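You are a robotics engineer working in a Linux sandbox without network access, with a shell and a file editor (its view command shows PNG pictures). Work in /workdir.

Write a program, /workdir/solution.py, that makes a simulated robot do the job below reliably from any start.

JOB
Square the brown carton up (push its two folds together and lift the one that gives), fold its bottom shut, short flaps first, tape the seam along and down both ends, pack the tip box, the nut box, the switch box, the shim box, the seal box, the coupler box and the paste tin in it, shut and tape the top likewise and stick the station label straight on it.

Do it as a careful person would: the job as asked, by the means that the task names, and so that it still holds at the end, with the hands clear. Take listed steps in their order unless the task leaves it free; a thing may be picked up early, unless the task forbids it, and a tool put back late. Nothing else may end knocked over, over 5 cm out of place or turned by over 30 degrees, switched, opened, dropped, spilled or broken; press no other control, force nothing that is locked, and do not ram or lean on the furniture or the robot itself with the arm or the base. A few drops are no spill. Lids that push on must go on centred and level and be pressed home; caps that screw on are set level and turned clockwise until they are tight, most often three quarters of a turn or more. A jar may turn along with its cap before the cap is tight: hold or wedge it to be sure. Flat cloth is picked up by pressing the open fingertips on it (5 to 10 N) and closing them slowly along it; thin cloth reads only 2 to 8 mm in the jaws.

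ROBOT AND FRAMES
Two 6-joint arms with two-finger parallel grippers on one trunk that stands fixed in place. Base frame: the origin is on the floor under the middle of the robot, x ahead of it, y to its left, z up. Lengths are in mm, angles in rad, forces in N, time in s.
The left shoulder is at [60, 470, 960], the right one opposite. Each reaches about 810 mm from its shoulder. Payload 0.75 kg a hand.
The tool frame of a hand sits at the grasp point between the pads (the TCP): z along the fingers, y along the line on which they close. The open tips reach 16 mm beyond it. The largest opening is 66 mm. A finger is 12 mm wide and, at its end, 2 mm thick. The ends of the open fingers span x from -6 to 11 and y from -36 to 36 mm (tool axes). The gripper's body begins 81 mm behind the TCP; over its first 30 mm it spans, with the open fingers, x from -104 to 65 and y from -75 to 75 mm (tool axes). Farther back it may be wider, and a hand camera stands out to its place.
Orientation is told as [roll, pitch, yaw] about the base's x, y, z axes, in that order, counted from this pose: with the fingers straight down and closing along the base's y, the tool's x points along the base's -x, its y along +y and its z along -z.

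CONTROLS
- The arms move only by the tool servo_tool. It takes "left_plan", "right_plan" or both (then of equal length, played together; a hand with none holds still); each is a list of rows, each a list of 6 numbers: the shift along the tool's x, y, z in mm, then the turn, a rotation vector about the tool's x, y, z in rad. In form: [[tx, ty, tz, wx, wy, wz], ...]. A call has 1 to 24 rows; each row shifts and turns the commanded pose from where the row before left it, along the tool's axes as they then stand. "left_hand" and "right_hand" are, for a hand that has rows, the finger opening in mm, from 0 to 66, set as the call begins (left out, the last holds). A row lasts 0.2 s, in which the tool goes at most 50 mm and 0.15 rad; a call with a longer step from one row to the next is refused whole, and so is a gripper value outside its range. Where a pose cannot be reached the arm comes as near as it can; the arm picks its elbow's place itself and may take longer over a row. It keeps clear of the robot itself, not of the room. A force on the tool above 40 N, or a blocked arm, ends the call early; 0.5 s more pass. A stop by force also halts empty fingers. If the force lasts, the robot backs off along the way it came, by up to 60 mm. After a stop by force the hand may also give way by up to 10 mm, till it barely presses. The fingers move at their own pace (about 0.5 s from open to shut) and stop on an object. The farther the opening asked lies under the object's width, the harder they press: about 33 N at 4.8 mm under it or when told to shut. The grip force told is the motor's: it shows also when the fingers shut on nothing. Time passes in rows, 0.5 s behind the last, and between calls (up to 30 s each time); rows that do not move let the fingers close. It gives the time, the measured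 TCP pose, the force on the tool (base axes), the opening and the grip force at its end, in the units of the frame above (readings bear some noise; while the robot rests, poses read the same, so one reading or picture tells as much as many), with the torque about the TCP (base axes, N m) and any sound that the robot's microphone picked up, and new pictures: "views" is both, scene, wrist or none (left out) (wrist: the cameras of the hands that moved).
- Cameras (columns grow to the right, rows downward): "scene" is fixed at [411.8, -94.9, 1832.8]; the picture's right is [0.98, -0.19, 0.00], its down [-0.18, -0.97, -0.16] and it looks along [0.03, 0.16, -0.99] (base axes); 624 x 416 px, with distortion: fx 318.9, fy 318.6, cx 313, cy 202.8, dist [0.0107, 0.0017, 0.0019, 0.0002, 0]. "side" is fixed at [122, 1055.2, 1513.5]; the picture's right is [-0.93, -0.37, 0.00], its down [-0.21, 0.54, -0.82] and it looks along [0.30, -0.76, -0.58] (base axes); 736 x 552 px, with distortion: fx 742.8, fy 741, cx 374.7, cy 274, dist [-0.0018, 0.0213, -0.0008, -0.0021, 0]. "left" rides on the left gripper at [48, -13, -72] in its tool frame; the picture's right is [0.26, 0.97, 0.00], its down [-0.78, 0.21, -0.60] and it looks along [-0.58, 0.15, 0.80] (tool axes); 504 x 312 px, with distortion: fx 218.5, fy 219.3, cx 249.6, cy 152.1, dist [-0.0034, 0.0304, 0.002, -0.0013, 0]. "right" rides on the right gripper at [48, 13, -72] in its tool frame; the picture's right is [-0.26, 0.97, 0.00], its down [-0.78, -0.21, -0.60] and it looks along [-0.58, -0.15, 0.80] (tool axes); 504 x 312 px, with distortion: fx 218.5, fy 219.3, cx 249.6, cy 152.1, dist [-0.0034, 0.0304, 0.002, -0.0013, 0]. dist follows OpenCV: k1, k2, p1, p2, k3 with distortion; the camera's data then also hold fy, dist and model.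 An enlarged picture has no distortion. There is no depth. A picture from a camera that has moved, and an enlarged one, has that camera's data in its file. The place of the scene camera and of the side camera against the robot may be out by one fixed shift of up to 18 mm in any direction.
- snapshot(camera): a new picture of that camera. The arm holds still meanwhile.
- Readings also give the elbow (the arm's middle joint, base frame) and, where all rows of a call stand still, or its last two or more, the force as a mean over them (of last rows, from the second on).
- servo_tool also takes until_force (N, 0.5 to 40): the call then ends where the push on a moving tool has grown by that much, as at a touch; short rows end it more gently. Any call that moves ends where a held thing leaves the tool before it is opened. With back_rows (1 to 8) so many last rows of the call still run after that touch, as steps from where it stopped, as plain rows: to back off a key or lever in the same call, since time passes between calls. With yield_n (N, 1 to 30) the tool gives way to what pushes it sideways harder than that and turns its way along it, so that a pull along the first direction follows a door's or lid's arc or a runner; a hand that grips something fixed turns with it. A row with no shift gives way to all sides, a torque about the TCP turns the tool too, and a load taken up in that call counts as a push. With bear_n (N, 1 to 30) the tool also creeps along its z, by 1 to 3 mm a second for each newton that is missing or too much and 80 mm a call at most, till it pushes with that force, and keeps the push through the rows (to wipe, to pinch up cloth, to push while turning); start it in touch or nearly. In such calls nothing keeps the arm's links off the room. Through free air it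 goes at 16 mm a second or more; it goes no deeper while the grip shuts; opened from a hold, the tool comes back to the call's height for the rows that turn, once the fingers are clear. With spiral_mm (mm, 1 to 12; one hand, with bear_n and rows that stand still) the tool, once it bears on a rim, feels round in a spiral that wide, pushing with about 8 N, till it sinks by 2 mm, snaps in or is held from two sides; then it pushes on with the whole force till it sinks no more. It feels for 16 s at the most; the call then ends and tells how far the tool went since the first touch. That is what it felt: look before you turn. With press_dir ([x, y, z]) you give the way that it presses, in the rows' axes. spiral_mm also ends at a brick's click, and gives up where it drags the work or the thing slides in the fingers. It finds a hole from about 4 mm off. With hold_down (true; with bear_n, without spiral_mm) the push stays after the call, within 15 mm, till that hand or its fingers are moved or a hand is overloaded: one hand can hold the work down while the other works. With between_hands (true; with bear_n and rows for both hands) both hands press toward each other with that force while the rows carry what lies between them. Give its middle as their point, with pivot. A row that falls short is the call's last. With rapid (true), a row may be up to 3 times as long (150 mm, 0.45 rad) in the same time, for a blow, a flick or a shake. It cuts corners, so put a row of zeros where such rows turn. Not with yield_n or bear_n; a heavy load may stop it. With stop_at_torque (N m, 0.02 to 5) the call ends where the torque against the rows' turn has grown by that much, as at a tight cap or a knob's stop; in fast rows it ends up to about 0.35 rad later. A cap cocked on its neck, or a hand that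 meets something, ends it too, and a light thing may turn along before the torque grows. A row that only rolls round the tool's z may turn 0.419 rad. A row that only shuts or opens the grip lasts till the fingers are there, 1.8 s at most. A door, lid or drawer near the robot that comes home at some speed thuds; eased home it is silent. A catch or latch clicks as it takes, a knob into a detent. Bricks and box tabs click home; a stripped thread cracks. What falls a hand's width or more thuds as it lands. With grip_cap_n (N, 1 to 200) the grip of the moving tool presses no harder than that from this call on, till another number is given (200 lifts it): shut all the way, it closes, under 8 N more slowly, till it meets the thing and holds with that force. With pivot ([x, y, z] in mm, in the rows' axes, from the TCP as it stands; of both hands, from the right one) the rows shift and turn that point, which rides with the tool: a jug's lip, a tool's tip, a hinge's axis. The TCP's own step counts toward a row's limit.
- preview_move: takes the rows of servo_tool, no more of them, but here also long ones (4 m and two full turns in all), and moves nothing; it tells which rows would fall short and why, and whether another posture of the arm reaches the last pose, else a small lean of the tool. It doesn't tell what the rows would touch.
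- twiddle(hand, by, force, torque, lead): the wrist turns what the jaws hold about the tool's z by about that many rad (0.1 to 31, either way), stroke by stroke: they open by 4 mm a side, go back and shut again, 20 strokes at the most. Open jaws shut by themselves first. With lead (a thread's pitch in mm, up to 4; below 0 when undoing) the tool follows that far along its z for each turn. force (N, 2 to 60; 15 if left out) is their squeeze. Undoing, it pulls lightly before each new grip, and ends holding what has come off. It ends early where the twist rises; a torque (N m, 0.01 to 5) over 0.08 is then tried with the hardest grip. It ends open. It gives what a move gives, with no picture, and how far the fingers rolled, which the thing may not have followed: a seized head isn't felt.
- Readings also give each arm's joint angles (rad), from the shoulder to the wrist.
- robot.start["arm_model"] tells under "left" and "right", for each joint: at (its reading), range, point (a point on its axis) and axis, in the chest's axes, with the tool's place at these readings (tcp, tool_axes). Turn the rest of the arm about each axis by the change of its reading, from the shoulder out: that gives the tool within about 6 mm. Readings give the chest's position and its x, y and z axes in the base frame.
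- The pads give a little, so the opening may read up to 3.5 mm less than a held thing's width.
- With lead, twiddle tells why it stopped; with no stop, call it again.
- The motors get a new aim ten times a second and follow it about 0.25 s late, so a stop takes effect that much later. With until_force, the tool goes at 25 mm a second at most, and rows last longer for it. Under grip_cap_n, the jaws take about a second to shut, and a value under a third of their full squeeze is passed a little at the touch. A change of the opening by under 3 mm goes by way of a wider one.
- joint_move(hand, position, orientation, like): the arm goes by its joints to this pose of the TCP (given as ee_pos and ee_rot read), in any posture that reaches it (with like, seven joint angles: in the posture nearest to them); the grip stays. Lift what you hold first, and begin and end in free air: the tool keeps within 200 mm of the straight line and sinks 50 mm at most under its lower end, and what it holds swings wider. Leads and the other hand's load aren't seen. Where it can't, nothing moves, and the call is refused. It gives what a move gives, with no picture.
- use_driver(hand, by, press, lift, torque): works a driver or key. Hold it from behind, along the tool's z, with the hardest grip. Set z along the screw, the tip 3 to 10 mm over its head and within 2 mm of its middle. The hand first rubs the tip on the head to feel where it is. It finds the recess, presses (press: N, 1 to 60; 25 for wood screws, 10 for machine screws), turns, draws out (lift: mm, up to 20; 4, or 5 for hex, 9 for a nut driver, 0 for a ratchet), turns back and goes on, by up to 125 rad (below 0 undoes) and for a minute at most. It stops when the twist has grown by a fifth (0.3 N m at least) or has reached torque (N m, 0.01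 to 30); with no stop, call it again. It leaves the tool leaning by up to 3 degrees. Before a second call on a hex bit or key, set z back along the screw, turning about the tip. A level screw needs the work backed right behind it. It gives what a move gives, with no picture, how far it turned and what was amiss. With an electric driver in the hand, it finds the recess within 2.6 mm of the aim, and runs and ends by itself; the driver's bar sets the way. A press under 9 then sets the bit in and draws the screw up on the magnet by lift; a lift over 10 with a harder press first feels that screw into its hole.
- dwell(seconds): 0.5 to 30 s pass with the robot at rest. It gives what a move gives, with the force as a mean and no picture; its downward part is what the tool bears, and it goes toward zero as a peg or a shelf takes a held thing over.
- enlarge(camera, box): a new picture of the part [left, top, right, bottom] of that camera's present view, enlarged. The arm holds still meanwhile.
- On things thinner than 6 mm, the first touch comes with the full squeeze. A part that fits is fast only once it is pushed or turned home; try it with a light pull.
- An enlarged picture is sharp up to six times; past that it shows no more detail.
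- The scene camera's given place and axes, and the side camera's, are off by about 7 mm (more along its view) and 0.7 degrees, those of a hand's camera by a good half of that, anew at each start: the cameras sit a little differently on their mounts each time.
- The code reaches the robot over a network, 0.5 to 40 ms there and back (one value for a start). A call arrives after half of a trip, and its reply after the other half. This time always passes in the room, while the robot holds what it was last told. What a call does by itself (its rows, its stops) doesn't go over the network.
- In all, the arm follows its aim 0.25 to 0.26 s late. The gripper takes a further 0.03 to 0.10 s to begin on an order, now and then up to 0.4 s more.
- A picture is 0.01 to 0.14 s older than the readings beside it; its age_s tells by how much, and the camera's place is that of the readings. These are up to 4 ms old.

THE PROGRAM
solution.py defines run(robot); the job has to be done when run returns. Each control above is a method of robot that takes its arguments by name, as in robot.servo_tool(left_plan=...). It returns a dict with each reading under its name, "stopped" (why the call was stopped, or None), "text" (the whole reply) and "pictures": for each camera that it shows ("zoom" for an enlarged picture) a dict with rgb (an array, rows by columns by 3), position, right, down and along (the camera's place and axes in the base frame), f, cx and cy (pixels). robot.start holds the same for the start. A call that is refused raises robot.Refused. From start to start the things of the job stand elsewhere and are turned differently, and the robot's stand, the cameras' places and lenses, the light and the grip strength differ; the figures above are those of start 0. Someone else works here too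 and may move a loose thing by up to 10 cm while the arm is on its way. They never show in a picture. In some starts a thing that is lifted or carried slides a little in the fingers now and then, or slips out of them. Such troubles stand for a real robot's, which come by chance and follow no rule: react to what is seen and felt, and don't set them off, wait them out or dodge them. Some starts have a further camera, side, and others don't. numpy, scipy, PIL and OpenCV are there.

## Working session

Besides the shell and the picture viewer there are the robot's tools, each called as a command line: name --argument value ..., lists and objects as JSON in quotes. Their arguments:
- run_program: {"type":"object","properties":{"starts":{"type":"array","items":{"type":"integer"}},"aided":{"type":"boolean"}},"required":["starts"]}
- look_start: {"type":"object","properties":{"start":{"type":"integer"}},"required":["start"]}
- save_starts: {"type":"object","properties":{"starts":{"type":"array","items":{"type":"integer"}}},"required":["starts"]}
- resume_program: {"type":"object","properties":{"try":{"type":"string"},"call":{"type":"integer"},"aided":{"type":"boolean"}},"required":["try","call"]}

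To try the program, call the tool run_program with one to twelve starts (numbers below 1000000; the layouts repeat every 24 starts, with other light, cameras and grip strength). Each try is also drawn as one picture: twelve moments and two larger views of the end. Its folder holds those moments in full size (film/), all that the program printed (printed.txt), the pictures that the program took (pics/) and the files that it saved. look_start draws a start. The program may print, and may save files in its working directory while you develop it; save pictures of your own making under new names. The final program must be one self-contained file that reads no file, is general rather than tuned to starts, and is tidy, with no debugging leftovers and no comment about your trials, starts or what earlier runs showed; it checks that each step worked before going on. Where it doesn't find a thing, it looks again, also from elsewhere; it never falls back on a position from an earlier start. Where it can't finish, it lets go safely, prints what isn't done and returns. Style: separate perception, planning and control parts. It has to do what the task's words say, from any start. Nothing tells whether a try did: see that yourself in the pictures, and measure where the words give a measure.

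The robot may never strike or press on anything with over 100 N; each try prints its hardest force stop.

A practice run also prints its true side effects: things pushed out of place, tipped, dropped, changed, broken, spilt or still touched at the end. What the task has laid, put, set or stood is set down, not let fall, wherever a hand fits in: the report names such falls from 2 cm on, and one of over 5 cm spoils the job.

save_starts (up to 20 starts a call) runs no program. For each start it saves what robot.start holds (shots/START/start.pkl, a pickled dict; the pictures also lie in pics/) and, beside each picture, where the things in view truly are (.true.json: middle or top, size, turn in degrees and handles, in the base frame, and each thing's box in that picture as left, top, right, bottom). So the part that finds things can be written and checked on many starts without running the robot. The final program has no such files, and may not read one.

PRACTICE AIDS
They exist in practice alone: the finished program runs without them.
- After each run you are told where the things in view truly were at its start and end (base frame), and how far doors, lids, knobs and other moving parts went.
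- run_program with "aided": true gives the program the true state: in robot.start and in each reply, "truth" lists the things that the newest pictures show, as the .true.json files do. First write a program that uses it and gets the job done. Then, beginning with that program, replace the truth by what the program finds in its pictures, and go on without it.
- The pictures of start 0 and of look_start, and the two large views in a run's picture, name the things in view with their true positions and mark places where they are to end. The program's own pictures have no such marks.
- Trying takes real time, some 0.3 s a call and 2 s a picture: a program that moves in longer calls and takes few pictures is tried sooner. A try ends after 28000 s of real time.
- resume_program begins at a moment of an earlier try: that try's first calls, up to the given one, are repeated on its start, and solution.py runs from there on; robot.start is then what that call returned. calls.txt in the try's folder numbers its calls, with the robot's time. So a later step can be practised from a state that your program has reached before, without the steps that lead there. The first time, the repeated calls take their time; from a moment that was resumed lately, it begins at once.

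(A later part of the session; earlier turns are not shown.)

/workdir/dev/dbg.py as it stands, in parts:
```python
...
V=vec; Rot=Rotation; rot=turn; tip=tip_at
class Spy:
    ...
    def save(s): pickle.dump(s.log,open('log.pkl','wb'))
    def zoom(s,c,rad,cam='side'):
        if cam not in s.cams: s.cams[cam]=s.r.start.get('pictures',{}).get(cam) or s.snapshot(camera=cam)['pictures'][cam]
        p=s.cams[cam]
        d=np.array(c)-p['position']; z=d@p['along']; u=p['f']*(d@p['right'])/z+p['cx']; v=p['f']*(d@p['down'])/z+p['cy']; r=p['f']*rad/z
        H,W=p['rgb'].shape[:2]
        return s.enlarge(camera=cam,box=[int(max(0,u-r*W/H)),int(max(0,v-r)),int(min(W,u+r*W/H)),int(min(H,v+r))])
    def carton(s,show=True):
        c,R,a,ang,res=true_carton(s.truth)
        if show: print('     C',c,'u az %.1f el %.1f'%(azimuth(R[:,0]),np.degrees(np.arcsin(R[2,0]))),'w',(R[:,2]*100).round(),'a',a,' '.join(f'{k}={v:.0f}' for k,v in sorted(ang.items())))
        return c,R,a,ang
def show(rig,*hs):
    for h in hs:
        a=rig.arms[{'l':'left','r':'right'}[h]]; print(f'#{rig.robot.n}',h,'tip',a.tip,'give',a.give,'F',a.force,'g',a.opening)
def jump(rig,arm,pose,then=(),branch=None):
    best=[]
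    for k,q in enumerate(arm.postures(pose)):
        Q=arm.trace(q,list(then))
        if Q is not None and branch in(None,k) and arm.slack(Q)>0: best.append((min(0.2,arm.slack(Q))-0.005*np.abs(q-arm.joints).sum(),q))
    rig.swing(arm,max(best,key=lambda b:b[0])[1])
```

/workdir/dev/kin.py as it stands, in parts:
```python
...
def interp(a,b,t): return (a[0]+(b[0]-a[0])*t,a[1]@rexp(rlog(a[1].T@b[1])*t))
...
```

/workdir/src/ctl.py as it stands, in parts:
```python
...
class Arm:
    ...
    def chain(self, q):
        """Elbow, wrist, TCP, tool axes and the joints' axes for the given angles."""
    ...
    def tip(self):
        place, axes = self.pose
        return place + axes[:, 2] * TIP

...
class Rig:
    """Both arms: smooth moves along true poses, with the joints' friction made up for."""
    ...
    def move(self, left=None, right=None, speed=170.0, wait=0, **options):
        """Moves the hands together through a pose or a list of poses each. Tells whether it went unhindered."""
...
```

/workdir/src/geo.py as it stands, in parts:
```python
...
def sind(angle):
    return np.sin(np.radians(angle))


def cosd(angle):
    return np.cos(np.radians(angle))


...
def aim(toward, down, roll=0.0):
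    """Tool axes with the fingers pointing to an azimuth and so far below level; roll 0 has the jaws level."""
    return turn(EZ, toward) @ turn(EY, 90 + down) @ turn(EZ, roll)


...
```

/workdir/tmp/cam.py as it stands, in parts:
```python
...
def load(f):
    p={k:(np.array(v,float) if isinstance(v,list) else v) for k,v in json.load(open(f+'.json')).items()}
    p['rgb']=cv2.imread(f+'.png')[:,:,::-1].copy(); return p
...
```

```bash
cd /workdir; cat src/geo.py src/ctl.py dev/dbg.py dev/truth.py mx sh
```

```text
"""Erects a flat carton, tapes its bottom, packs it, tapes its top and labels it.

Parts, in this order: geometry, control, perception, planning, the job's steps.
Lengths are in mm and angles in degrees, except joint angles (rad).
A pose is a pair (place, axes) in the base frame.
"""
import itertools

import cv2
import numpy as np
from scipy.ndimage import map_coordinates
from scipy.optimize import least_squares
from scipy.spatial.transform import Rotation

# ---------------------------------------------------------------------------
# Geometry
# ---------------------------------------------------------------------------

EX, EY, EZ = np.eye(3)
HANDS = ('left', 'right')
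TOOL_DOWN = np.diag([-1.0, 1.0, -1.0])
TIP = 16.0
TABLE = 740.0


def vec(*values):
    return np.array(values, float)


def unit(v):
    return np.asarray(v, float) / np.linalg.norm(v, axis=-1, keepdims=True)


def sind(angle):
    return np.sin(np.radians(angle))


def cosd(angle):
    return np.cos(np.radians(angle))


def heading(angle):
    return vec(cosd(angle), sind(angle), 0)


def azimuth(v):
    return float(np.degrees(np.arctan2(v[1], v[0])))


def wrap(angle, period=360.0):
    return (angle + period / 2) % period - period / 2


def rot_exp(w):
    return cv2.Rodrigues(np.array(w, float))[0]


def rot_log(axes):
    return Rotation.from_matrix(axes).as_rotvec()


def turn(axis, angle):
    return rot_exp(unit(axis) * np.radians(angle))


def aim(toward, down, roll=0.0):
    """Tool axes with the fingers pointing to an azimuth and so far below level; roll 0 has the jaws level."""
    return turn(EZ, toward) @ turn(EY, 90 + down) @ turn(EZ, roll)


def tip_at(place, axes, point=(0, 0, TIP)):
    """The tool pose that has the given point of the hand at that place."""
    return np.asarray(place, float) - axes @ np.asarray(point, float), axes


def shifted(pose, by):
    return pose[0] + np.asarray(by, float), pose[1]


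def compose(a, b):
    return a[0] + a[1] @ b[0], a[1] @ b[1]


def inverse(pose):
    return -pose[1].T @ pose[0], pose[1].T


def blend(a, b, share):
    return a[0] + (b[0] - a[0]) * share, a[1] @ rot_exp(rot_log(a[1].T @ b[1]) * share)


def gap(a, b):
    """Distance (mm) and turn (rad) between two poses."""
    return np.linalg.norm(b[0] - a[0]), np.arccos(np.clip((np.trace(a[1].T @ b[1]) - 1) / 2, -1, 1))


# ---------------------------------------------------------------------------
# Control
# ---------------------------------------------------------------------------

class Failed(Exception):
    """A step cannot be done, or its check says that it did not work."""


class Arm:
    """One arm: its kinematics, its measured errors and the state of its command."""

    UPPER, FORE, HAND, BEND = 305.94, 300.0, 199.7, 0.1974
    LOW = vec(-3.054, -1.815, 0.2, -3.054, -1.832, -3.054)
    HIGH = vec(3.054, 1.221, 3.106, 3.054, 2.199, 3.054)

    def __init__(self, name):
        self.name = name
        self.sign = 1.0 if name == 'right' else -1.0
        self.shoulder = vec(60, -470 * self.sign, 960)
        self.zero = np.zeros(6)     # true joint angles minus their readings
        self.base = np.zeros(3)     # true place of the shoulder minus its given one
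        self.load = 0.0             # kg in the hand
        self.joints = self.goal = self.command = self.reading = None
        self.lead = np.zeros(6)     # how far the command runs ahead of the goal
        self.opening = self.force = None

    def read(self, reply):
        name = self.name
        self.joints = np.delete(np.array(reply[name + '_joint angles'], float), 2)
        self.reading = (vec(*reply[name + '_ee_pos']),
                        Rotation.from_euler('xyz', reply[name + '_ee_rot']).as_matrix() @ TOOL_DOWN)
        self.opening = reply[name + '_grip_width']
        self.force = vec(*reply[name + '_wrist_force'])

    def commanded(self, pose):
        """Takes note that the robot has set its command to this pose by itself."""
        self.command, self.goal, self.lead = pose, self.joints, np.zeros(6)

    def chain(self, q):
        """Elbow, wrist, TCP, tool axes and the joints' axes for the given angles."""
        waist = rot_exp(EZ * self.sign * q[0])
        elbow = self.shoulder + waist @ vec(np.sin(q[1] + self.BEND), 0, np.cos(q[1] + self.BEND)) * self.UPPER
        fore = waist @ rot_exp(EY * (q[1] + q[2])) @ rot_exp(EZ * self.sign * q[3])
        wrist = elbow + fore[:, 2] * self.FORE
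        axes = fore @ rot_exp(EY * q[4]) @ rot_exp(EZ * self.sign * q[5])
        hinges = np.array([EZ * self.sign, waist[:, 1], waist[:, 1], fore[:, 2] * self.sign, fore[:, 1],
                           axes[:, 2] * self.sign])
        return elbow, wrist, wrist + axes[:, 2] * self.HAND, axes, hinges

    def pose_at(self, joints):
        """Where the tool truly is at these readings."""
        place, axes = self.chain(joints + self.zero)[2:4]
        return place + self.base, axes

    @property
    def pose(self):
        return self.pose_at(self.joints)

    @property
    def target(self):
        return self.pose_at(self.goal)

    @property
    def tip(self):
        place, axes = self.pose
        return place + axes[:, 2] * TIP

    @property
    def give(self):
        """How far the tool is held off its target."""
        return self.pose[0] - self.target[0]

    def postures(self, pose):
        """The joint readings, for both ways of the wrist, that bring the tool truly to this pose."""
        reach = pose[0] - self.base - pose[1][:, 2] * self.HAND - self.shoulder
        cosine = (reach @ reach - self.UPPER ** 2 - self.FORE ** 2) / (2 * self.UPPER * self.FORE)
        if abs(cosine) > 1:
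            return []
        waist, bend = np.arctan2(reach[1], reach[0]), np.arccos(cosine)
        lean = (np.arctan2(np.hypot(reach[0], reach[1]), reach[2])
                - np.arctan2(self.FORE * np.sin(bend), self.UPPER + self.FORE * cosine))
        m = (rot_exp(EZ * waist) @ rot_exp(EY * (lean + bend))).T @ pose[1]
        pitch, s = np.arccos(np.clip(m[2, 2], -1, 1)), self.sign
        return [vec(s * waist, lean - self.BEND, bend + self.BEND, s * np.arctan2(k * m[1, 2], k * m[0, 2]),
                    k * pitch, s * np.arctan2(k * m[2, 1], -k * m[2, 0])) - self.zero for k in (1, -1)]

    def nearest(self, pose, joints):
        options = [joints + wrap(q - joints, 2 * np.pi) for q in self.postures(pose)]
        return min(options, key=lambda q: np.abs(q - joints).sum(), default=None)

    def slack(self, joints):
        """The least room (rad) that the joints have to their limits."""
        return min((joints - self.LOW).min(), (self.HIGH - joints).min())

    def trace(self, joints, poses, step=25.0):
        """The joints along straight lines through the poses, or None where the arm cannot follow."""
        track, here = [joints], self.pose_at(joints)
        for pose in poses:
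            distance, angle = gap(here, pose)
            count = int(max(distance, angle * 200) / step) + 1
            for i in range(1, count + 1):
                joints = self.nearest(blend(here, pose, i / count), joints)
                if joints is None or self.slack(joints) < 0.02:
                    return None
                track.append(joints)
            here = pose
        return np.array(track)

    def lead_range(self, joints):
        """The lead that carries each joint backward and forward against its friction and its sag."""
        elbow, wrist, place, axes, hinges = self.chain(joints)
        masses = ((0.8, (self.shoulder + elbow) / 2, 1), (0.75, (elbow + wrist) / 2, 2),
                  (0.8, wrist + axes @ vec(-15, 0, 70), 5), (self.load, place + axes[:, 2] * 40, 5))
        pivots = np.array([self.shoulder, self.shoulder, elbow, wrist, wrist, wrist])
        torques = [np.cross(centre - pivots, hinges)[:, 2] * mass * 0.00981 * (np.arange(6) <= last)
                   for mass, centre, last in masses]
        torque = sum(torques)
        sag = torque * vec(0, 0.155, 0.15, 0.5, 0.5, 0)
        friction = 0.15 + np.abs(torque) * vec(0, 0.095, 0.09, 0, 0, 0)
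        return np.radians(-sag - friction), np.radians(-sag + friction)

    def row_to(self, pose):
        """The servo row that takes the tool on to this pose."""
        joints = self.nearest(pose, self.goal)
        if joints is None:
            raise Failed(f'the {self.name} hand cannot reach {pose[0].round()}')
        self.lead = np.clip(self.lead + 15 * (joints - self.goal), *self.lead_range(joints))
        self.goal = joints
        before, self.command = self.command, self.chain(joints + self.lead)[2:4]
        distance, angle = gap(before, self.command)
        self.command = blend(before, self.command, 1 / max(1, distance / 49.5, angle / 0.148))
        shift, axes = compose(inverse(before), self.command)
        return [float(v) for v in (*shift, *rot_log(axes))]


class Rig:
    """Both arms: smooth moves along true poses, with the joints' friction made up for."""

    def __init__(self, robot):
        self.robot = robot
        self.arms = {name: Arm(name) for name in HANDS}
        self.left, self.right = self.arms.values()
        self.note(robot.start)
        for arm in self.arms.values():
            arm.commanded(arm.reading)

    def note(self, reply):
        for arm in self.arms.values():
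            arm.read(reply)
        return reply

    def swing(self, arm, joints):
        """Takes an arm by its joints to the given readings."""
        pose = arm.chain(joints)[2:4]
        angles = Rotation.from_matrix(pose[1] @ TOOL_DOWN).as_euler('xyz')
        reply = self.note(self.robot.joint_move(hand=arm.name, position=pose[0].tolist(), orientation=angles.tolist(),
                                                like=np.insert(joints, 2, 0).tolist()))
        arm.commanded(arm.reading if reply['stopped'] else pose)

    def move(self, left=None, right=None, speed=170.0, wait=0, **options):
        """Moves the hands together through a pose or a list of poses each. Tells whether it went unhindered."""
        paths = {arm: [arm.target] + (poses if isinstance(poses, list) else [poses])
                 for arm, poses in ((self.left, left), (self.right, right)) if poses is not None}
        legs = np.max([[max(d, a * 280, 1e-3) for d, a in map(gap, path, path[1:])] for path in paths.values()], 0)
        marks = np.interp(self.pace(legs.sum(), speed * 0.2), np.cumsum([0, *legs]), np.arange(len(legs) + 1))
        marks = np.append(marks, [len(legs)] * wait)
        for part in np.array_split(marks, -(-len(marks) // 24)):
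            steps = [(k, mark - k) for mark in part for k in [min(int(mark), len(legs) - 1)]]
            plans = {arm.name + '_plan': [arm.row_to(blend(path[k], path[k + 1], share)) for k, share in steps]
                     for arm, path in paths.items()}
            reply = self.note(self.robot.servo_tool(**plans, **options))
            if reply['stopped'] or 'out of reach' in reply['text']:
                for arm in paths:
                    arm.commanded(arm.reading)
                return False
        return True

    @staticmethod
    def pace(length, step):
        """Distances along a way, one for each row, that start and end gently."""
        for count in itertools.count(1):
            index = np.arange(count)
            steps = np.minimum(step, np.minimum(8.0 * 2.0 ** np.minimum(index, 4), 2.5 ** np.minimum(count - index, 5)))
            if steps.sum() >= length:
                return np.cumsum(steps) * length / steps.sum()

    def go(self, arm, poses, opening=None, **options):
        if opening is not None:
            options[arm.name + '_hand'] = float(opening)
        return self.move(**{arm.name: poses}, **options)

    def grip(self, arm, opening, **options):
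        return self.go(arm, arm.target, opening, wait=2, **options)


import pickle
np.set_printoptions(precision=1,suppress=True,linewidth=200)
V=vec; Rot=Rotation; rot=turn; tip=tip_at
class Spy:
    "wraps the robot: keeps truth and a log"
    def __init__(s,robot):
        s.r=robot; s.Refused=robot.Refused; s.log=[]; s.T={}; s.truth=[]; s.cams={}; s.n=0
        s.start=robot.start if 't' in robot.start else s.dwell(seconds=0.5)
        s.take(s.start)
    def take(s,res):
        if res.get('truth'): s.truth=res['truth']
        for t in res.get('truth',[]): s.T[t['name'].replace('brown carton ','')]=t
        s.log.append({k:v for k,v in res.items() if k!='pictures'})
        x=[l for l in res['text'].split('\n') if l and not l.startswith(('left_','right_','chest','t:','left joints','right joints','stops so'))]
        if x and 't' in res and len(s.log)>1: print('  !!',s.n,str(x)[:230])
        return res
    def __getattr__(s,k):
        def f(**a): s.n+=1; return s.take(getattr(s.r,k)(**a))
        return f
    def save(s): pickle.dump(s.log,open('log.pkl','wb'))
    def zoom(s,c,rad,cam='side'):
        if cam not in s.cams: s.cams[cam]=s.r.start.get('pictures',{}).get(cam) or s.snapshot(camera=cam)['pictures'][cam]
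        p=s.cams[cam]
        d=np.array(c)-p['position']; z=d@p['along']; u=p['f']*(d@p['right'])/z+p['cx']; v=p['f']*(d@p['down'])/z+p['cy']; r=p['f']*rad/z
        H,W=p['rgb'].shape[:2]
        return s.enlarge(camera=cam,box=[int(max(0,u-r*W/H)),int(max(0,v-r)),int(min(W,u+r*W/H)),int(min(H,v+r))])
    def carton(s,show=True):
        c,R,a,ang,res=true_carton(s.truth)
        if show: print('     C',c,'u az %.1f el %.1f'%(azimuth(R[:,0]),np.degrees(np.arcsin(R[2,0]))),'w',(R[:,2]*100).round(),'a',a,' '.join(f'{k}={v:.0f}' for k,v in sorted(ang.items())))
        return c,R,a,ang
def show(rig,*hs):
    for h in hs:
        a=rig.arms[{'l':'left','r':'right'}[h]]; print(f'#{rig.robot.n}',h,'tip',a.tip,'give',a.give,'F',a.force,'g',a.opening)
def jump(rig,arm,pose,then=(),branch=None):
    best=[]
    for k,q in enumerate(arm.postures(pose)):
        Q=arm.trace(q,list(then))
        if Q is not None and branch in(None,k) and arm.slack(Q)>0: best.append((min(0.2,arm.slack(Q))-0.005*np.abs(q-arm.joints).sum(),q))
    rig.swing(arm,max(best,key=lambda b:b[0])[1])
from scipy.optimize import least_squares
SIDES=('front','left','back','right')
def wall_frames(a):
    c,s=85*cosd(a),85*sind(a)
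    K=[V(-120+c,-s,0),V(120+c,-s,0),V(120-c,s,0),V(-120-c,s,0)]
    return {n:((K[i]+K[(i+1)%4])/2,unit(K[(i+1)%4]-K[i]),np.cross(unit(K[(i+1)%4]-K[i]),EZ)) for i,n in enumerate(SIDES)}
def true_carton(truth):
    T={t['name'].replace('brown carton ',''):t for t in truth}
    a=[T[n]['now'] if n!='back wall' else 180-T[n]['now'] for n in T if n.endswith('wall')]
    a=a[0] if a else 90
    F=wall_frames(a); A=[];B=[]; ang={}
    for n,t in T.items():
        w=n.split()
        if n=='brown carton': A.append(F['front'][0]+F['front'][2]*1.75); B.append(t['centre'])
        elif n=='inside': A.append(F['front'][0]+V(0,85,-45)); B.append(t['top'])
        elif n.endswith('wall'): A.append(F[w[0]][0]+F[w[0]][2]*1.75); B.append(t['centre'])
        elif n.endswith('flap'):
            m,d,o=F[w[0]]; sg=1 if w[1]=='top' else -1
            p=m+o*1.75+EZ*sg*(50.5 if w[0] in('front','back') else 47)
            A+=[p,p+43*(EZ*sg*cosd(t['now'])-o*sind(t['now']))]; B+=[t['pivot'],t['centre']]; ang[w[0][0]+w[1][0]]=t['now']
    if len(A)<3: return None
    A=np.array(A);B=np.array(B,float)
    R,res=Rot.align_vectors(B-B.mean(0),A-A.mean(0)); R=R.as_matrix()
    return B.mean(0)-R@A.mean(0),R,a,ang,res/np.sqrt(len(A))
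def carton(r,show=True):
    c,R,a,ang,res=true_carton(r.log[-1]['truth'])
    if show: print('     C',c,'u az %.1f el %.1f'%(np.degrees(np.arctan2(R[1,0],R[0,0])),np.degrees(np.arcsin(R[2,0]))),'w',(R[:,2]*100).round(),'a',a,' '.join(f'{k}={v:.0f}' for k,v in sorted(ang.items())),'res %.1f'%res)
    return c,R,a,ang
STARTS={318.9: 0, 564.1: 10, 413.1: 2, 502.1: 3, 326.1: 4, 520.6: 5, 453.8: 6, 399.3: 7, 301.1: 9, 410.4: 11, 374.4: 12, 407.0: 13, 374.3: 14, 385.6: 15, 412.4: 16, 376.3: 17, 405.4: 18, 389.0: 19, 457.0: 20, 375.4: 21, 370.6: 22, 393.2: 23}
def which(robot): return STARTS.get(round(float(robot.start['pictures']['scene']['f']),1))
#!/bin/bash
cat src/geo.py src/ctl.py dev/dbg.py dev/truth.py "${@/#/dev/}" > solution.py
#!/bin/bash
# montage of the last run's pictures: sh [glob] [cols]
R=$(ls -dt runs/* | head -1); date +%H:%M; echo $R
python3 tmp/mont.py tmp/a.png ${2:-3} $(ls $R/pics/${1:-*}.png | grep -v /000_)
```

```bash
cd /workdir; cat dev/e14.py; echo ------; cat dev/e15.py; cat tmp/mont.py tmp/cam.py
```

```text
def wallpt(H,a,s,deep=0):
    return H+V(0,-cosd(a),sind(a))*(170-s)+V(0,-sind(a),-cosd(a))*(3.5-deep)
def fork(H,a,press=0,back=0,w=40):
    down=np.interp(a,[0,30,60,90,140],[62,50,38,45,62]); R=aim(90,down,90)
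    lo=R@V(0,-w/2,16); hi=R@V(0,w/2,16)
    if lo[2]>hi[2]: lo,hi=hi,lo
    s=min(np.interp(a,[0,20,60,70],[4,8,20,60]),((hi-lo)[2]-3.5*cosd(a)-3.5)/max(sind(a),0.1))
    return (wallpt(H,a,s+press)-lo-R[:,2]*back,R)
def expA(robot):
    s=Spy(robot); r=Rig(s); L,Rr=r.left,r.right
    RL=aim(90,104); H=V(413,-15,743.5)
    jump(r,L,tip([413,238,820],RL))
    def rp(a,over,s=0): return tip(wallpt(H,a,s)+V(np.interp(a,[0,30,70],[-25,-25,-25]),over,0),aim(90,np.interp(a,[0,15,40,70],[76,70,55,35])))
    f0=shifted(rp(0,-6),V(0,0,6))
    jump(r,Rr,shifted(f0,V(0,-8,130)),[rp(a,0) for a in range(0,70,10)]+[fork(H,a) for a in range(70,141,10)])
    r.move(left=tip([400,238,760],RL),right=shifted(f0,V(0,-8,100)),left_hand=60,right_hand=0); show(r,'l','r')
    r.move(left=tip([400,238,739],RL),right=shifted(f0,V(0,-8,0)),speed=60); show(r,'l','r')
    r.move(right=shifted(f0,V(0,22,0)),speed=40); show(r,'r'); s.carton()
    H=H+V(0,8,0)
    for o in (10,20,30,40,55):
        r.move(right=rp(14,o),speed=50); show(r,'l','r'); a=s.carton()[2]
        if a>8: break
    s.zoom([413,0,800],200)
    if a<8: return
    S=[(30,0,14),(40,0,17),(50,-10,19),(60,-20,21),(70,-30,23),(75,-35,25)]
    r.move(right=[rp(a,d,np.interp(a,[20,50],[10,22])) for a,d,l in S],left=[tip([400,238+d,744],aim(90,90+l)) for a,d,l in S],speed=60); show(r,'l','r')
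    s.zoom([413,0,800],200); c,R,a,_=s.carton()
    H=V(c[0]-5,c[1]-120+85*cosd(a),743.5); print(H)
    r.move(right=fork(H,78,2),right_hand=40,speed=100); show(r,'l','r'); s.zoom([413,0,800],200); s.carton()
    r.move(left=[tip([413,H[1]+265,780],RL),tip([413,350,900],RL)]); s.carton()
    for amax in (125,135,145):
        a=s.carton(False)[2]
        if a<50: return
        if amax>125: r.move(right=[fork(H,a,back=25),fork(H,a,3)])
        r.move(right=[fork(H,b,3) for b in np.linspace(a,amax,8)],speed=70); show(r,'r'); s.zoom([413,0,800],200); s.carton()
        r.move(right=[fork(H,b,0) for b in np.linspace(amax,90,6)],speed=70); s.carton()
        r.move(right=fork(H,90,back=80),speed=50); s.carton()
    s.zoom([413,0,800],200)
    s.save()

def expB(robot):
    s=Spy(robot); r=Rig(s); A=r.right; p=V(400,-200,1050); d=unit(p-robot.start['pictures']['scene']['position'])
    r.go(A,(V(380,-100,1050),A.pose[1]))
    z=unit(np.cross(d,np.cross(heading(60),d)))
    for R,w in((np.column_stack([d,np.cross(z,d),z]),66),(np.column_stack([d,np.cross(z,d),z]),0),(np.column_stack([-d,-np.cross(z,d),z]),30),(np.column_stack([np.cross(d,z),d,z]),30)):
        jump(r,A,(p,R)); r.grip(A,w); s.zoom(p-z*90,150,'scene')
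    s.save()
def run(robot): (expA if which(robot)==13 else expB)(robot)
------
def run(robot):
    s=Spy(robot); r=Rig(s); L,Rr=r.left,r.right; v=which(robot)
    RL=aim(90,113); RR=aim(90,76 if v==13 else 58); z=746 if v==13 else 749
    jump(r,L,tip([400,238,830],RL)); jump(r,Rr,tip([385,-200,880],RR))
    r.move(left=tip([400,238,760],RL),right=tip([385,-200,840],RR),left_hand=60,right_hand=0)
    r.move(left=tip([400,238,741],RL),right=tip([385,-200,z],RR),speed=60); show(r,'l','r')
    r.move(right=tip([385,-175,z+1],RR),speed=40,views='both'); show(r,'l','r'); s.carton()
    s.zoom([400,225,745],30); s.zoom([400,-185,745],30)
    for y,dz in ((-168,8),(-160,14),(-150,20),(-140,26),(-130,35),(-130,60),(-130,90)):
        r.move(right=tip([385-(y+175)*0.5,y,z+dz],RR),speed=50); show(r,'l','r'); a=s.carton()[2]
        if a>8: break
    s.zoom([413,0,800],200)
import sys,cv2,numpy as np
out=sys.argv[1]; cols=int(sys.argv[2]); fs=sys.argv[3:]
ims=[cv2.imread(f) for f in fs]
h=max(i.shape[0] for i in ims); w=max(i.shape[1] for i in ims)
rows=(len(ims)+cols-1)//cols
M=np.zeros((rows*h,cols*w,3),np.uint8)
for k,(i,f) in enumerate(zip(ims,fs)):
    cv2.putText(i,f.split('/')[-1][:-4],(4,14),0,0.5,(0,255,255),1)
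    M[(k//cols)*h:(k//cols)*h+i.shape[0],(k%cols)*w:(k%cols)*w+i.shape[1]]=i
if M.shape[1]>1500:
    s=1500/M.shape[1]; M=cv2.resize(M,None,fx=s,fy=s,interpolation=cv2.INTER_AREA)
cv2.imwrite(out,M)
import json,numpy as np,cv2,pickle
np.set_printoptions(precision=1,suppress=True,linewidth=200)
def load(f):
    p={k:(np.array(v,float) if isinstance(v,list) else v) for k,v in json.load(open(f+'.json')).items()}
    p['rgb']=cv2.imread(f+'.png')[:,:,::-1].copy(); return p
def back(p,u,v,z):
    d=p['along']+p['right']*(u-p['cx'])/p['f']+p['down']*(v-p['cy'])/p.get('fy',p['f'])
    return p['position']+d*(z-p['position'][2])/d[2]
def proj(p,X):
    d=np.array(X)-p['position']; z=d@p['along']; x=d@p['right']/z; y=d@p['down']/z
    if 'dist' in p:
        k1,k2,p1,p2,k3=p['dist']; r2=x*x+y*y; f=1+k1*r2+k2*r2*r2
        x,y=x*f+2*p1*x*y+p2*(r2+2*x*x),y*f+p1*(r2+2*y*y)+2*p2*x*y
    return np.stack([p['f']*x+p['cx'],p.get('fy',p['f'])*y+p['cy']],-1)
```

View /workdir/shots/13/pics/000_side.png

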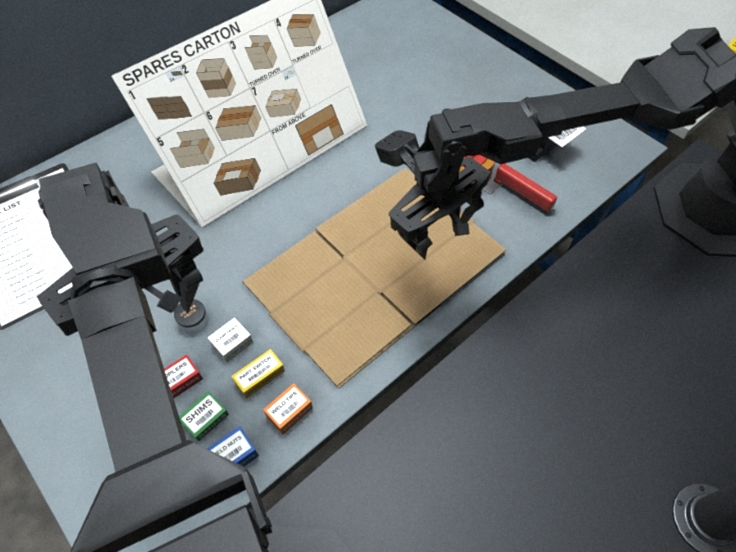

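```bash
cd /workdir; ls shots/13/pics; python3 -c "
import json
for t in json.load(open('shots/13/pics/000_scene.true.json'))['things']: print(t)
"; ls runs; cat runs/022_start13/printed.txt; cat runs/022_start13/calls.txt | cut -c1-150
```

```text
000_left.json
000_left.png
000_left.true.json
000_right.json
000_right.png
000_right.true.json
000_scene.json
000_scene.png
000_scene.true.json
000_side.json
000_side.png
000_side.true.json
{'name': 'brown carton', 'centre': [413.0, 105.0, 742.0], 'size': [240.0, 101.0, 4.0], 'yaw': -90.0, 'tilt': 0, 'foot_top_z': [740.0, 743.0]}
{'name': 'tip box', 'centre': [298.0, 305.0, 756.0], 'size': [62.0, 42.0, 32.0], 'yaw': -87.0, 'tilt': 0, 'foot_top_z': [740.0, 772.0], 'box': [227, 109, 254, 140]}
{'name': 'brown carton inside', 'top': [368.0, 105.0, 828.0], 'size': [228.0, 158.0], 'yaw': -90.0}
{'name': 'nut box', 'centre': [298.0, 410.0, 758.0], 'size': [62.0, 45.0, 36.0], 'yaw': -94.0, 'tilt': 0, 'foot_top_z': [740.0, 776.0], 'box': [205, 80, 233, 111]}
{'name': 'switch box', 'centre': [378.0, 305.0, 754.0], 'size': [75.0, 36.0, 28.0], 'yaw': -92.0, 'tilt': 0, 'foot_top_z': [740.0, 768.0], 'box': [251, 93, 278, 124]}
{'name': 'shim box', 'centre': [378.0, 410.0, 751.0], 'size': [60.0, 45.0, 22.0], 'yaw': -85.0, 'tilt': 0, 'foot_top_z': [740.0, 762.0], 'box': [229, 67, 256, 95]}
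{'name': 'seal box', 'centre': [458.0, 305.0, 755.0], 'size': [55.0, 45.0, 30.0], 'yaw': -88.0, 'tilt': 0, 'foot_top_z': [740.0, 770.0], 'box': [275, 79, 301, 107]}
{'name': 'coupler box', 'centre': [458.0, 410.0, 755.0], 'size': [70.0, 40.0, 30.0], 'yaw': -93.0, 'tilt': 0, 'foot_top_z': [740.0, 770.0], 'box': [253, 49, 279, 81]}
{'name': 'paste tin', 'centre': [538.0, 330.0, 757.0], 'size': [52.0, 52.0, 34.0], 'yaw': -90.0, 'tilt': 0, 'foot_top_z': [740.0, 774.0], 'box': [297, 58, 315, 81]}
{'name': 'station label', 'centre': [403.0, -445.0, 815.0], 'size': [76.0, 114.0, 0.0], 'yaw': -90.0, 'tilt': 0, 'foot_top_z': [814.0, 816.0], 'box': [427, 306, 485, 364]}
{'name': 'brown carton back bottom flap', 'centre': [319.0, -65.0, 752.0], 'handles': [[284.0, -104.0, 752.0]], 'moves': 'turns', 'axis': [0.0, -1.0, 0.0], 'pivot': [362.0, -65.0, 752.0], 'now': 0.0, 'shut_open': [90.0, 0.0], 'box': [316, 193, 368, 275]}
{'name': 'brown carton front bottom flap', 'centre': [319.0, 105.0, 742.0], 'handles': [[284.0, 144.0, 742.0]], 'moves': 'turns', 'axis': [0.0, 1.0, 0.0], 'pivot': [362.0, 105.0, 742.0], 'now': 0.0, 'shut_open': [90.0, 0.0], 'box': [252, 154, 281, 191]}
{'name': 'brown carton left bottom flap', 'centre': [323.0, 140.0, 749.0], 'handles': [[288.0, 113.0, 750.0]], 'moves': 'turns', 'axis': [0.0, -1.0, 0.03], 'pivot': [366.0, 140.0, 749.0], 'now': 0.0, 'shut_open': [90.0, 0.0], 'box': [253, 136, 289, 191]}
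{'name': 'brown carton back wall', 'centre': [413.0, -65.0, 752.0], 'moves': 'turns', 'axis': [-1.0, 0.0, 0.0], 'pivot': [413.0, -185.0, 750.0], 'now': 178.0, 'shut_open': [90.0, 0.0], 'box': [319, 166, 400, 256]}
{'name': 'brown carton left wall', 'centre': [413.0, 140.0, 749.0], 'moves': 'turns', 'axis': [-1.0, 0.0, 0.0], 'pivot': [413.0, 55.0, 750.0], 'now': 2.0, 'shut_open': [90.0, 0.0], 'box': [278, 115, 331, 180]}
{'name': 'brown carton back top flap', 'centre': [507.0, -65.0, 752.0], 'handles': [[542.0, -65.0, 752.0]], 'moves': 'turns', 'axis': [0.0, 1.0, 0.0], 'pivot': [464.0, -65.0, 752.0], 'now': 0.0, 'shut_open': [90.0, 0.0], 'box': [347, 145, 425, 232]}
003_start1
004_start1
005_start1
006_start12
007_start12
008_start12
009_start12
010_start12
011_start12
012_start12
013_start12
014_start12
015_start12
016_start12
016_start13
016_start14
017_start12
017_start7
017_start8
018_start12
018_start13
019_start12
019_start13
019_start16
019_start17
020_start13
021_start12
021_start13
022_start12
022_start13
#4 l tip [400.1 237.8 742.3] give [ 0.1 -0.2  1.3] F [-7.8  4.9  9.1] g 59.5
#4 r tip [ 383.9 -202.7  744.5] give [-1.  -2.6 -1.5] F [-3.2 -2.3  3.9] g 0.0
#5 l tip [402.3 237.9 742.4] give [ 2.2 -0.2  1.4] F [-5.5  3.9  7.4] g 59.9
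#5 r tip [ 387.3 -182.7  744.9] give [ 2.4 -7.5 -2. ] F [-5.4 -8.2  2.9] g 0.0
     C [413.3  23.9 746.4] u az 88.7 el 0.3 w [100.  -2.  -0.] a 2.0 lb=0 rb=-0
#8 l tip [404.2 239.3 742. ] give [4.1 1.3 1. ] F [-4.1  5.1  8. ] g 59.7
#8 r tip [ 387.3 -180.8  749.3] give [  5.8 -12.6  -4.6] F [ 0.1 -6.2 -6.8] g 0.0
     C [411.   25.1 746.9] u az 87.5 el 0.1 w [100.  -4.  -0.] a 2.0 lb=0 rb=-0
#9 l tip [404.9 240.3 742. ] give [4.8 2.4 1. ] F [-5.1  5.8  8.1] g 59.7
#9 r tip [ 385.6 -178.9  755.3] give [  8.1 -18.5  -4.6] F [ 0.7 -8.9 -6.5] g 0.0
     C [410.5  26.5 750.3] u az 87.3 el 0.0 w [100.  -5.   1.] a 3.9 lb=0 rb=-0
#10 l tip [405.7 242.  741.9] give [5.6 4.  0.9] F [-5.1  7.5 10.2] g 59.7
#10 r tip [ 384.  -176.4  758.8] give [ 11.6 -25.9  -7.1] F [  0.  -12.3  -7.2] g 0.0
     C [410.9  28.4 752. ] u az 87.1 el -0.0 w [100.  -5.   0.] a 5.2 lb=-0 rb=0
#11 l tip [408.3 247.5 741.6] give [8.1 9.4 0.6] F [-3.6 10.2  9.8] g 60.0
#11 r tip [ 382.9 -169.9  764.3] give [ 15.4 -29.4  -7.5] F [ -0.3 -13.3  -5.4] g 0.0
     C [414.   33.9 754.6] u az 87.2 el 0.1 w [100.  -5.   1.] a 7.2 lb=-0 rb=0
#12 l tip [410.2 250.  741.7] give [10.  11.9  0.8] F [-3.2 11.  10.7] g 60.0
#12 r tip [ 383.9 -165.3  773.5] give [ 21.3 -34.6  -7.3] F [  0.1 -17.4  -5.1] g 0.0
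     C [416.3  37.5 759. ] u az 87.4 el 0.0 w [100.  -4.   1.] a 10.2 lb=-0 rb=0
1 1.7 s joint_move
2 4.1 s joint_move
3 5.8 s servo_tool
4 8.4 s servo_tool
5 9.9 s servo_tool
6 10.0 s enlarge
7 10.0 s enlarge
8 11.2 s servo_tool
9 12.3 s servo_tool
10 13.5 s servo_tool
11 14.6 s servo_tool
12 15.8 s servo_tool
13 15.8 s enlarge
```

```bash
cd /workdir; cat dev/e8.py; echo; cat runs/008_start12/printed.txt | cut -c1-160 | head -60; ls runs/008_start12/pics runs/007_start12/pics
```

```text
def hinge(r):
    c=r.T['brown carton']['centre']; return V(c[0],c[1]-120,743)
def run(robot):
    r=Rob(robot)
    def geo(a,yl,lean):
        H=V(405,yl-240,742)
        return tip(H+V(0,252,2),aim(90,90+lean)),tip(H+V(0,-cosd(a),sind(a))*158+V(0,-sind(a),-cosd(a))*5,aim(80,26))
    G=[geo(*w) for w in [(64,228,17),(70,170,20),(80,120,30),(88,100,40),(98,100,42)]]
    r.move(left=[g[0] for g in G],right=[g[1] for g in G],step=10,right_hand=50)
    r.zoom('side',[413,0,820],220); r.state()
    r.move(left=[tip([405,150,790],aim(90,132)),tip([405,170,950],aim(90,132)),tip([405,60,950],aim(90,132))],step=15); r.state()
    r.move(left=tip([405,60,912],aim(90,132)),step=10); r.state()
    r.move(right=tip([405,-260,950],aim(80,26))); r.state()
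    r.zoom('side',[413,0,820],220); r.state()
    a0=r.T['left wall']['now']
    def top(a,dz=0): return tip(V(405,60+170*(cosd(a0)-cosd(a)),745+170*sind(a)+dz),aim(90,132))
    for amax in (115,130,145,160):
        a=r.T['left wall']['now']
        r.move(left=top(a,15),show=False)
        r.move(left=[top(b,-5) for b in np.linspace(a,amax,8)],step=10); r.state()
        r.move(left=[top(b,5) for b in np.linspace(amax,95,6)]+[top(90,30)],step=10,still=5,show=False); r.state()
        r.zoom('side',[413,0,820],220); r.state()
    r.take(robot.dwell(seconds=10)); r.state()
    r.save()

t=18.9 l tip [410.9 144.2 763.8] err [ 7.3 -5.6 19.6] F [-11.1, 12.2, 36.5] g 50.0 0.0 
t=18.9 r tip [398.1 -95.5 897.8] err [-4.7  4.5 -2.2] F [-4.9, -5.0, 2.6] g 49.5 0.1 
     bro[412.0, 10.0, 756.0] y-94.0 t6 lbf=0 ltf=0 lw=102 rbf=0 rtf=0 rw=102
t=20.6 r tip [ 398.6 -135.5  877.1] err [-4.   9.  -8.3] F [5.6, 2.6, -4.4] g 49.6 0.4 
     bro[414.0, 9.0, 756.0] y-94.0 t6 bw=92 lbf=0 ltf=0 lw=87 rbf=0 rtf=0
t=22.0 r tip [ 396.6 -171.7  861.6] err [-6.   8.4 -7.3] F [7.3, 3.0, -4.3] g 49.6 0.1 
     bro[415.0, 7.0, 761.0] y-94.0 t8 bw=116 lbf=0 ltf=0 lw=63 rbf=0 rtf=0
t=23.5 r tip [ 396.3 -202.4  839.5] err [-6.4  7.8 -4.4] F [-3.4, -1.8, -0.6] g 49.6 0.1 
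     bro[428.0, 23.0, 742.0] y-92.0 t0 bw=130 lbf=0 ltf=0 lw=50 rbf=0 red[431.0, -288.0, 769.0] y5.0 t0
t=24.9 r tip [ 397.8 -225.3  810.9] err [-5.   7.5 -0.9] F [-6.0, -3.3, 2.0] g 49.6 0.1 
     bro[428.0, 24.0, 742.0] y-92.0 t0 bw=139 lbf=0 lw=40 rbf=0 red[431.0, -288.0, 769.0] y5.0 t0 rtf=0
runs/007_start12/pics:
000_left.json
000_left.png
000_right.json
000_right.png
000_scene.json
000_scene.png
000_side.json
000_side.png
007_zoom.json
007_zoom.png
010_zoom.json
010_zoom.png
012_zoom.json
012_zoom.png
014_zoom.json
014_zoom.png
017_zoom.json
017_zoom.png

runs/008_start12/pics:
017_side.json
017_side.png
018_zoom.json
018_zoom.png
020_zoom.json
020_zoom.png
022_zoom.json
022_zoom.png
024_zoom.json
024_zoom.png
027_zoom.json
027_zoom.png
```

```bash
cd /workdir; cat > dev/e16.py <<'EOF'
def wallpt(H,a,s,deep=0):
    return H+V(0,-cosd(a),sind(a))*(170-s)+V(0,-sind(a),-cosd(a))*(3.5-deep)
def fork(H,a,press=0,back=0,w=40):
    down=np.interp(a,[0,30,60,90,140],[62,50,38,45,62]); R=aim(90,down,90)
    lo=R@V(0,-w/2,16); hi=R@V(0,w/2,16)
    if lo[2]>hi[2]: lo,hi=hi,lo
    s=min(np.interp(a,[0,20,60,70],[4,8,20,60]),((hi-lo)[2]-3.5*cosd(a)-3.5)/max(sind(a),0.1))
    return (wallpt(H,a,s+press)-lo-R[:,2]*back,R)
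def run(robot):
    s=Spy(robot); r=Rig(s); L,Rr=r.left,r.right
    RL=aim(90,113); H=V(413,-15,743.5)
    def rp(a,over,d=5): return tip(wallpt(H,a,0,3.5-3.5*sind(a))+V(-20-0.5*max(over,0),over,0),aim(90,np.interp(a,[0,10,40,70],[76,76,58,38])),(-5.5,0,16-d))
    jump(r,L,tip([400,238,830],RL)); jump(r,Rr,tip([385,-200,880],aim(90,76)),[rp(a,0) for a in range(0,70,10)]+[fork(H,a) for a in range(70,141,10)])
    r.move(left=tip([400,238,760],RL),right=tip([390,-200,840],aim(90,76)),left_hand=60,right_hand=0)
    r.move(left=tip([400,238,741],RL),right=tip([390,-200,745],aim(90,76)),speed=60); show(r,'l','r')
    H=H+V(0,8,0)
    r.move(right=rp(2.5,10),speed=40); show(r,'r'); s.carton()
    for a,o in ((8,20),(15,20),(30,14)):
        r.move(right=rp(a,o),speed=50); show(r,'l','r'); a=s.carton()[2]
    s.zoom([413,0,800],200)
    if a<15: return
    S=[(40,0,23),(50,-10,23),(60,-20,23),(70,-30,23),(75,-35,25)]
    r.move(right=[rp(a,d+6,np.interp(a,[30,70],[5,22])) for a,d,l in S],left=[tip([405,238+d,744],aim(90,90+l)) for a,d,l in S],speed=60); show(r,'l','r')
    s.zoom([413,0,800],200); c,R,a,_=s.carton()
    H=V(c[0]-5,c[1]-120+85*cosd(a),743.5); print(H)
    r.move(right=fork(H,80,2),right_hand=40,speed=100); show(r,'l','r'); s.zoom([413,0,800],200); s.carton()
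    r.move(left=[tip([413,H[1]+265,780],RL),tip([413,350,900],RL)]); s.carton()
    for amax in (120,135,145):
        a=s.carton(False)[2]
        if a<50 or a>95: return
        if amax>125: r.move(right=[fork(H,a,back=25),fork(H,a,3)])
        r.move(right=[fork(H,b,3) for b in np.linspace(a,amax,8)],speed=70); show(r,'r'); s.zoom([413,0,800],200); s.carton()
        r.move(right=[fork(H,b,0) for b in np.linspace(amax,90,6)],speed=70); s.carton()
        r.move(right=fork(H,90,back=80),speed=50); s.carton()
    s.zoom([413,0,800],200)
EOF
./mx e16.py
```

```text
(no output)
```

run_program --starts '[13]' --aided true

```text
start 13: the program ran to its end; ended at 14 s after 9 calls; force stops 0; side effects: spares is still touched; spares right is still touched; spares left is still touched; spares switch is still touched; picture: runs/023_start13/film.png
truly, at the start (base frame, mm): brown carton middle [413.0, 105.0, 742.0], turned -90.0 degrees; tip box middle [298.0, 305.0, 756.0], turned -87.0 degrees; brown carton inside top [368.0, 105.0, 828.0], turned -90.0 degrees; nut box middle [298.0, 410.0, 758.0], turned -94.0 degrees; switch box middle [378.0, 305.0, 754.0], turned -92.0 degrees; shim box middle [378.0, 410.0, 751.0], turned -85.0 degrees; seal box middle [458.0, 305.0, 755.0], turned -88.0 degrees; coupler box middle [458.0, 410.0, 755.0], turned -93.0 degrees; paste tin middle [538.0, 330.0, 757.0], turned -90.0 degrees; station label middle [403.0, -445.0, 815.0], turned -90.0 degrees; brown carton back bottom flap middle [319.0, -65.0, 752.0], turned to 0.0 degrees (shut 90.0, open 0.0); brown carton front bottom flap middle [319.0, 105.0, 742.0], turned to 0.0 degrees (shut 90.0, open 0.0); brown carton left bottom flap middle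 [323.0, 140.0, 749.0], turned to 0.0 degrees (shut 90.0, open 0.0); brown carton back wall middle [413.0, -65.0, 752.0], turned to 178.0 degrees (shut 90.0, open 0.0); brown carton left wall middle [413.0, 140.0, 749.0], turned to 2.0 degrees (shut 90.0, open 0.0); brown carton back top flap middle [507.0, -65.0, 752.0], turned to 0.0 degrees (shut 90.0, open 0.0)
truly, at the end (base frame, mm): brown carton middle [420.0, 117.0, 764.0], turned -89.0 degrees; tip box middle [298.0, 305.0, 756.0], turned -87.0 degrees; brown carton inside top [377.0, 132.0, 850.0], turned -89.0 degrees; nut box middle [298.0, 410.0, 758.0], turned -94.0 degrees; switch box middle [378.0, 305.0, 754.0], turned -92.0 degrees; shim box middle [378.0, 410.0, 751.0], turned -85.0 degrees; seal box middle [458.0, 305.0, 755.0], turned -88.0 degrees; coupler box middle [458.0, 410.0, 755.0], turned -93.0 degrees; paste tin middle [538.0, 330.0, 757.0], turned -90.0 degrees; station label middle [403.0, -445.0, 815.0], turned -90.0 degrees; brown carton left wall middle [420.0, 153.0, 765.0], turned to 2.0 degrees (shut 90.0, open 0.0); brown carton right wall middle [424.0, -84.0, 804.0], turned to 2.0 degrees (shut 90.0, open 0.0); brown carton right bottom flap middle [335.0, -86.0, 805.0], turned to -0.0 degrees (shut 90.0, open 0.0); brown carton left bottom flap middle [330.0, 151.0, 766.0], turned to 0.0 degrees (shut 90.0, open 0.0); brown carton back wall middle [424.0, -48.0, 804.0], turned to 178.0 degrees (shut 90.0, open 0.0); red tape gun middle [431.0, -288.0, 769.0], turned 5.0 degrees
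truly, parts that move: brown carton back bottom flap turns from 90 (shut) to 0 (open) degrees: 0 at the start, 0 to 0 on the way, 0 at the end; brown carton front bottom flap turns from 90 (shut) to 0 (open) degrees: 0 at the start, 0 to 0 on the way, 0 at the end; brown carton left bottom flap turns from 90 (shut) to 0 (open) degrees: 0 at the start, 0 to 0 on the way, 0 at the end; brown carton back wall turns from 90 (shut) to 0 (open) degrees: 178 at the start, 178 to 178 on the way, 178 at the end; brown carton left wall turns from 90 (shut) to 0 (open) degrees: 2 at the start, 2 to 2 on the way, 2 at the end; brown carton back top flap turns from 90 (shut) to 0 (open) degrees: 0 at the start, 0 to 0 on the way, 0 at the end; brown carton left top flap turns from 90 (shut) to 0 (open) degrees: 0 at the start, 0 to 0 on the way, 0 at the end; brown carton front top flap turns from 90 (shut) to 0 (open) degrees: 0 at the start, 0 to 0 on the way, 0 at the end
#4 l tip [400.7 238.  742.5] give [ 0.7 -0.   1.5] F [-9.1  5.4  9.8] g 59.3
#4 r tip [ 390.2 -199.8  744. ] give [ 0.2  0.2 -1. ] F [-0.3 -0.1  3.7] g 0.0
#5 r tip [ 392.4 -181.2  743. ] give [  4.4 -10.   -1.6] F [ -6.3 -10.3   5.6] g 0.0
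     C [416.1  25.8 746.6] u az 90.4 el 0.3 w [100.   1.  -0.] a 2.0 bb=0 lb=0 lt=0
#6 l tip [404.7 241.4 742.6] give [4.6 3.4 1.6] F [-5.   6.1  9.1] g 59.7
#6 r tip [ 391.6 -179.9  752.9] give [  8.7 -20.   -7.5] F [-0.2 -9.6 -6.5] g 0.0
     C [416.2  26.9 752. ] u az 90.1 el -1.2 w [100.   0.  -1.] a 2.0 bb=0 lb=0 lt=0
#7 l tip [405.6 243.  741.9] give [5.5 4.9 0.9] F [-4.6  6.9  9.5] g 59.7
#7 r tip [ 392.1 -176.5  773.4] give [  9.1 -20.8  -6.7] F [ 5.4 -6.7 -4.3] g 0.0
     C [416.7  29.3 762.4] u az 90.0 el -4.1 w [100.  -0.  -1.] a 2.0 bb=0 lb=0 lt=0
#8 l tip [406.7 244.7 741.9] give [6.6 6.7 0.9] F [-5.   7.8 10.9] g 59.7
#8 r tip [ 402.  -169.4  815.9] give [ 15.8 -25.2  -4. ] F [ 7.6 -9.1 -1. ] g 0.0
     C [422.1  34.4 784.3] u az 91.0 el -10.3 w [100.   2.  -1.] a 2.0 bb=0 lb=0 lt=0
```

```bash
cd /workdir; ./sh
```

```text
23:19
runs/023_start13
```

View /workdir/tmp/a.png

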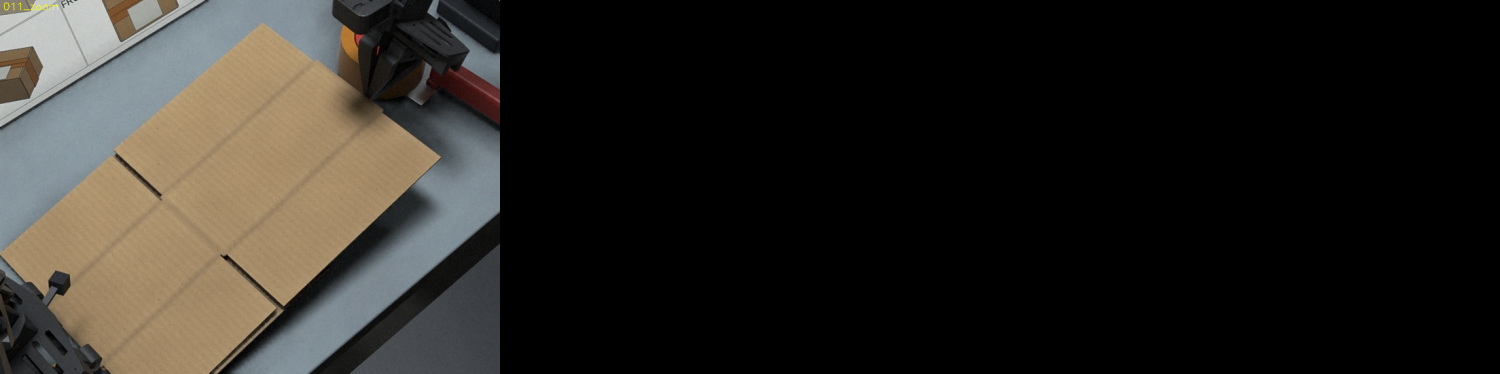

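```bash
cd /workdir; cat > dev/e17.py <<'EOF'
def rec(r,s,D):
    for a in (r.left,r.right):
        q=a.joints; el,wr,p,R,h=a.chain(q); piv=np.array([a.shoulder,a.shoulder,el,wr,wr,wr])
        T=V(*s.log[-1][a.name+'_ft_torque']); tau=(np.cross(p-piv,a.force)*h).sum(1)/1000+h@T
        D.append(np.r_[np.degrees(q-a.goal),tau,np.degrees(a.lead)])
    np.save('D.npy',D)
def run(robot):
    s=Spy(robot); r=Rig(s); L,Rr=r.left,r.right; D=[]
    RL=aim(90,111); RR=aim(90,76)
    jump(r,L,tip([400,236,830],RL)); jump(r,Rr,tip([385,-200,880],RR))
    r.move(left=tip([413,236,760],RL),right=tip([395,-200,840],RR),left_hand=0,right_hand=0); rec(r,s,D)
    r.move(left=tip([413,236,741],RL),right=tip([395,-200,746],RR),speed=60); show(r,'l','r'); rec(r,s,D)
    for o,dz in ((10,1),(15,25),(20,25),(25,25),(30,25),(35,25),(40,25),(45,25),(30,25),(15,25)):
        r.move(left=tip([413-o*0.4,236-o*0.9,741],RL),right=tip([395-o*0.5,-190+o,746+dz],RR),speed=50); show(r,'l','r'); a=s.carton()[2]; rec(r,s,D)
EOF
./mx e17.py
```

```text
(no output)
```

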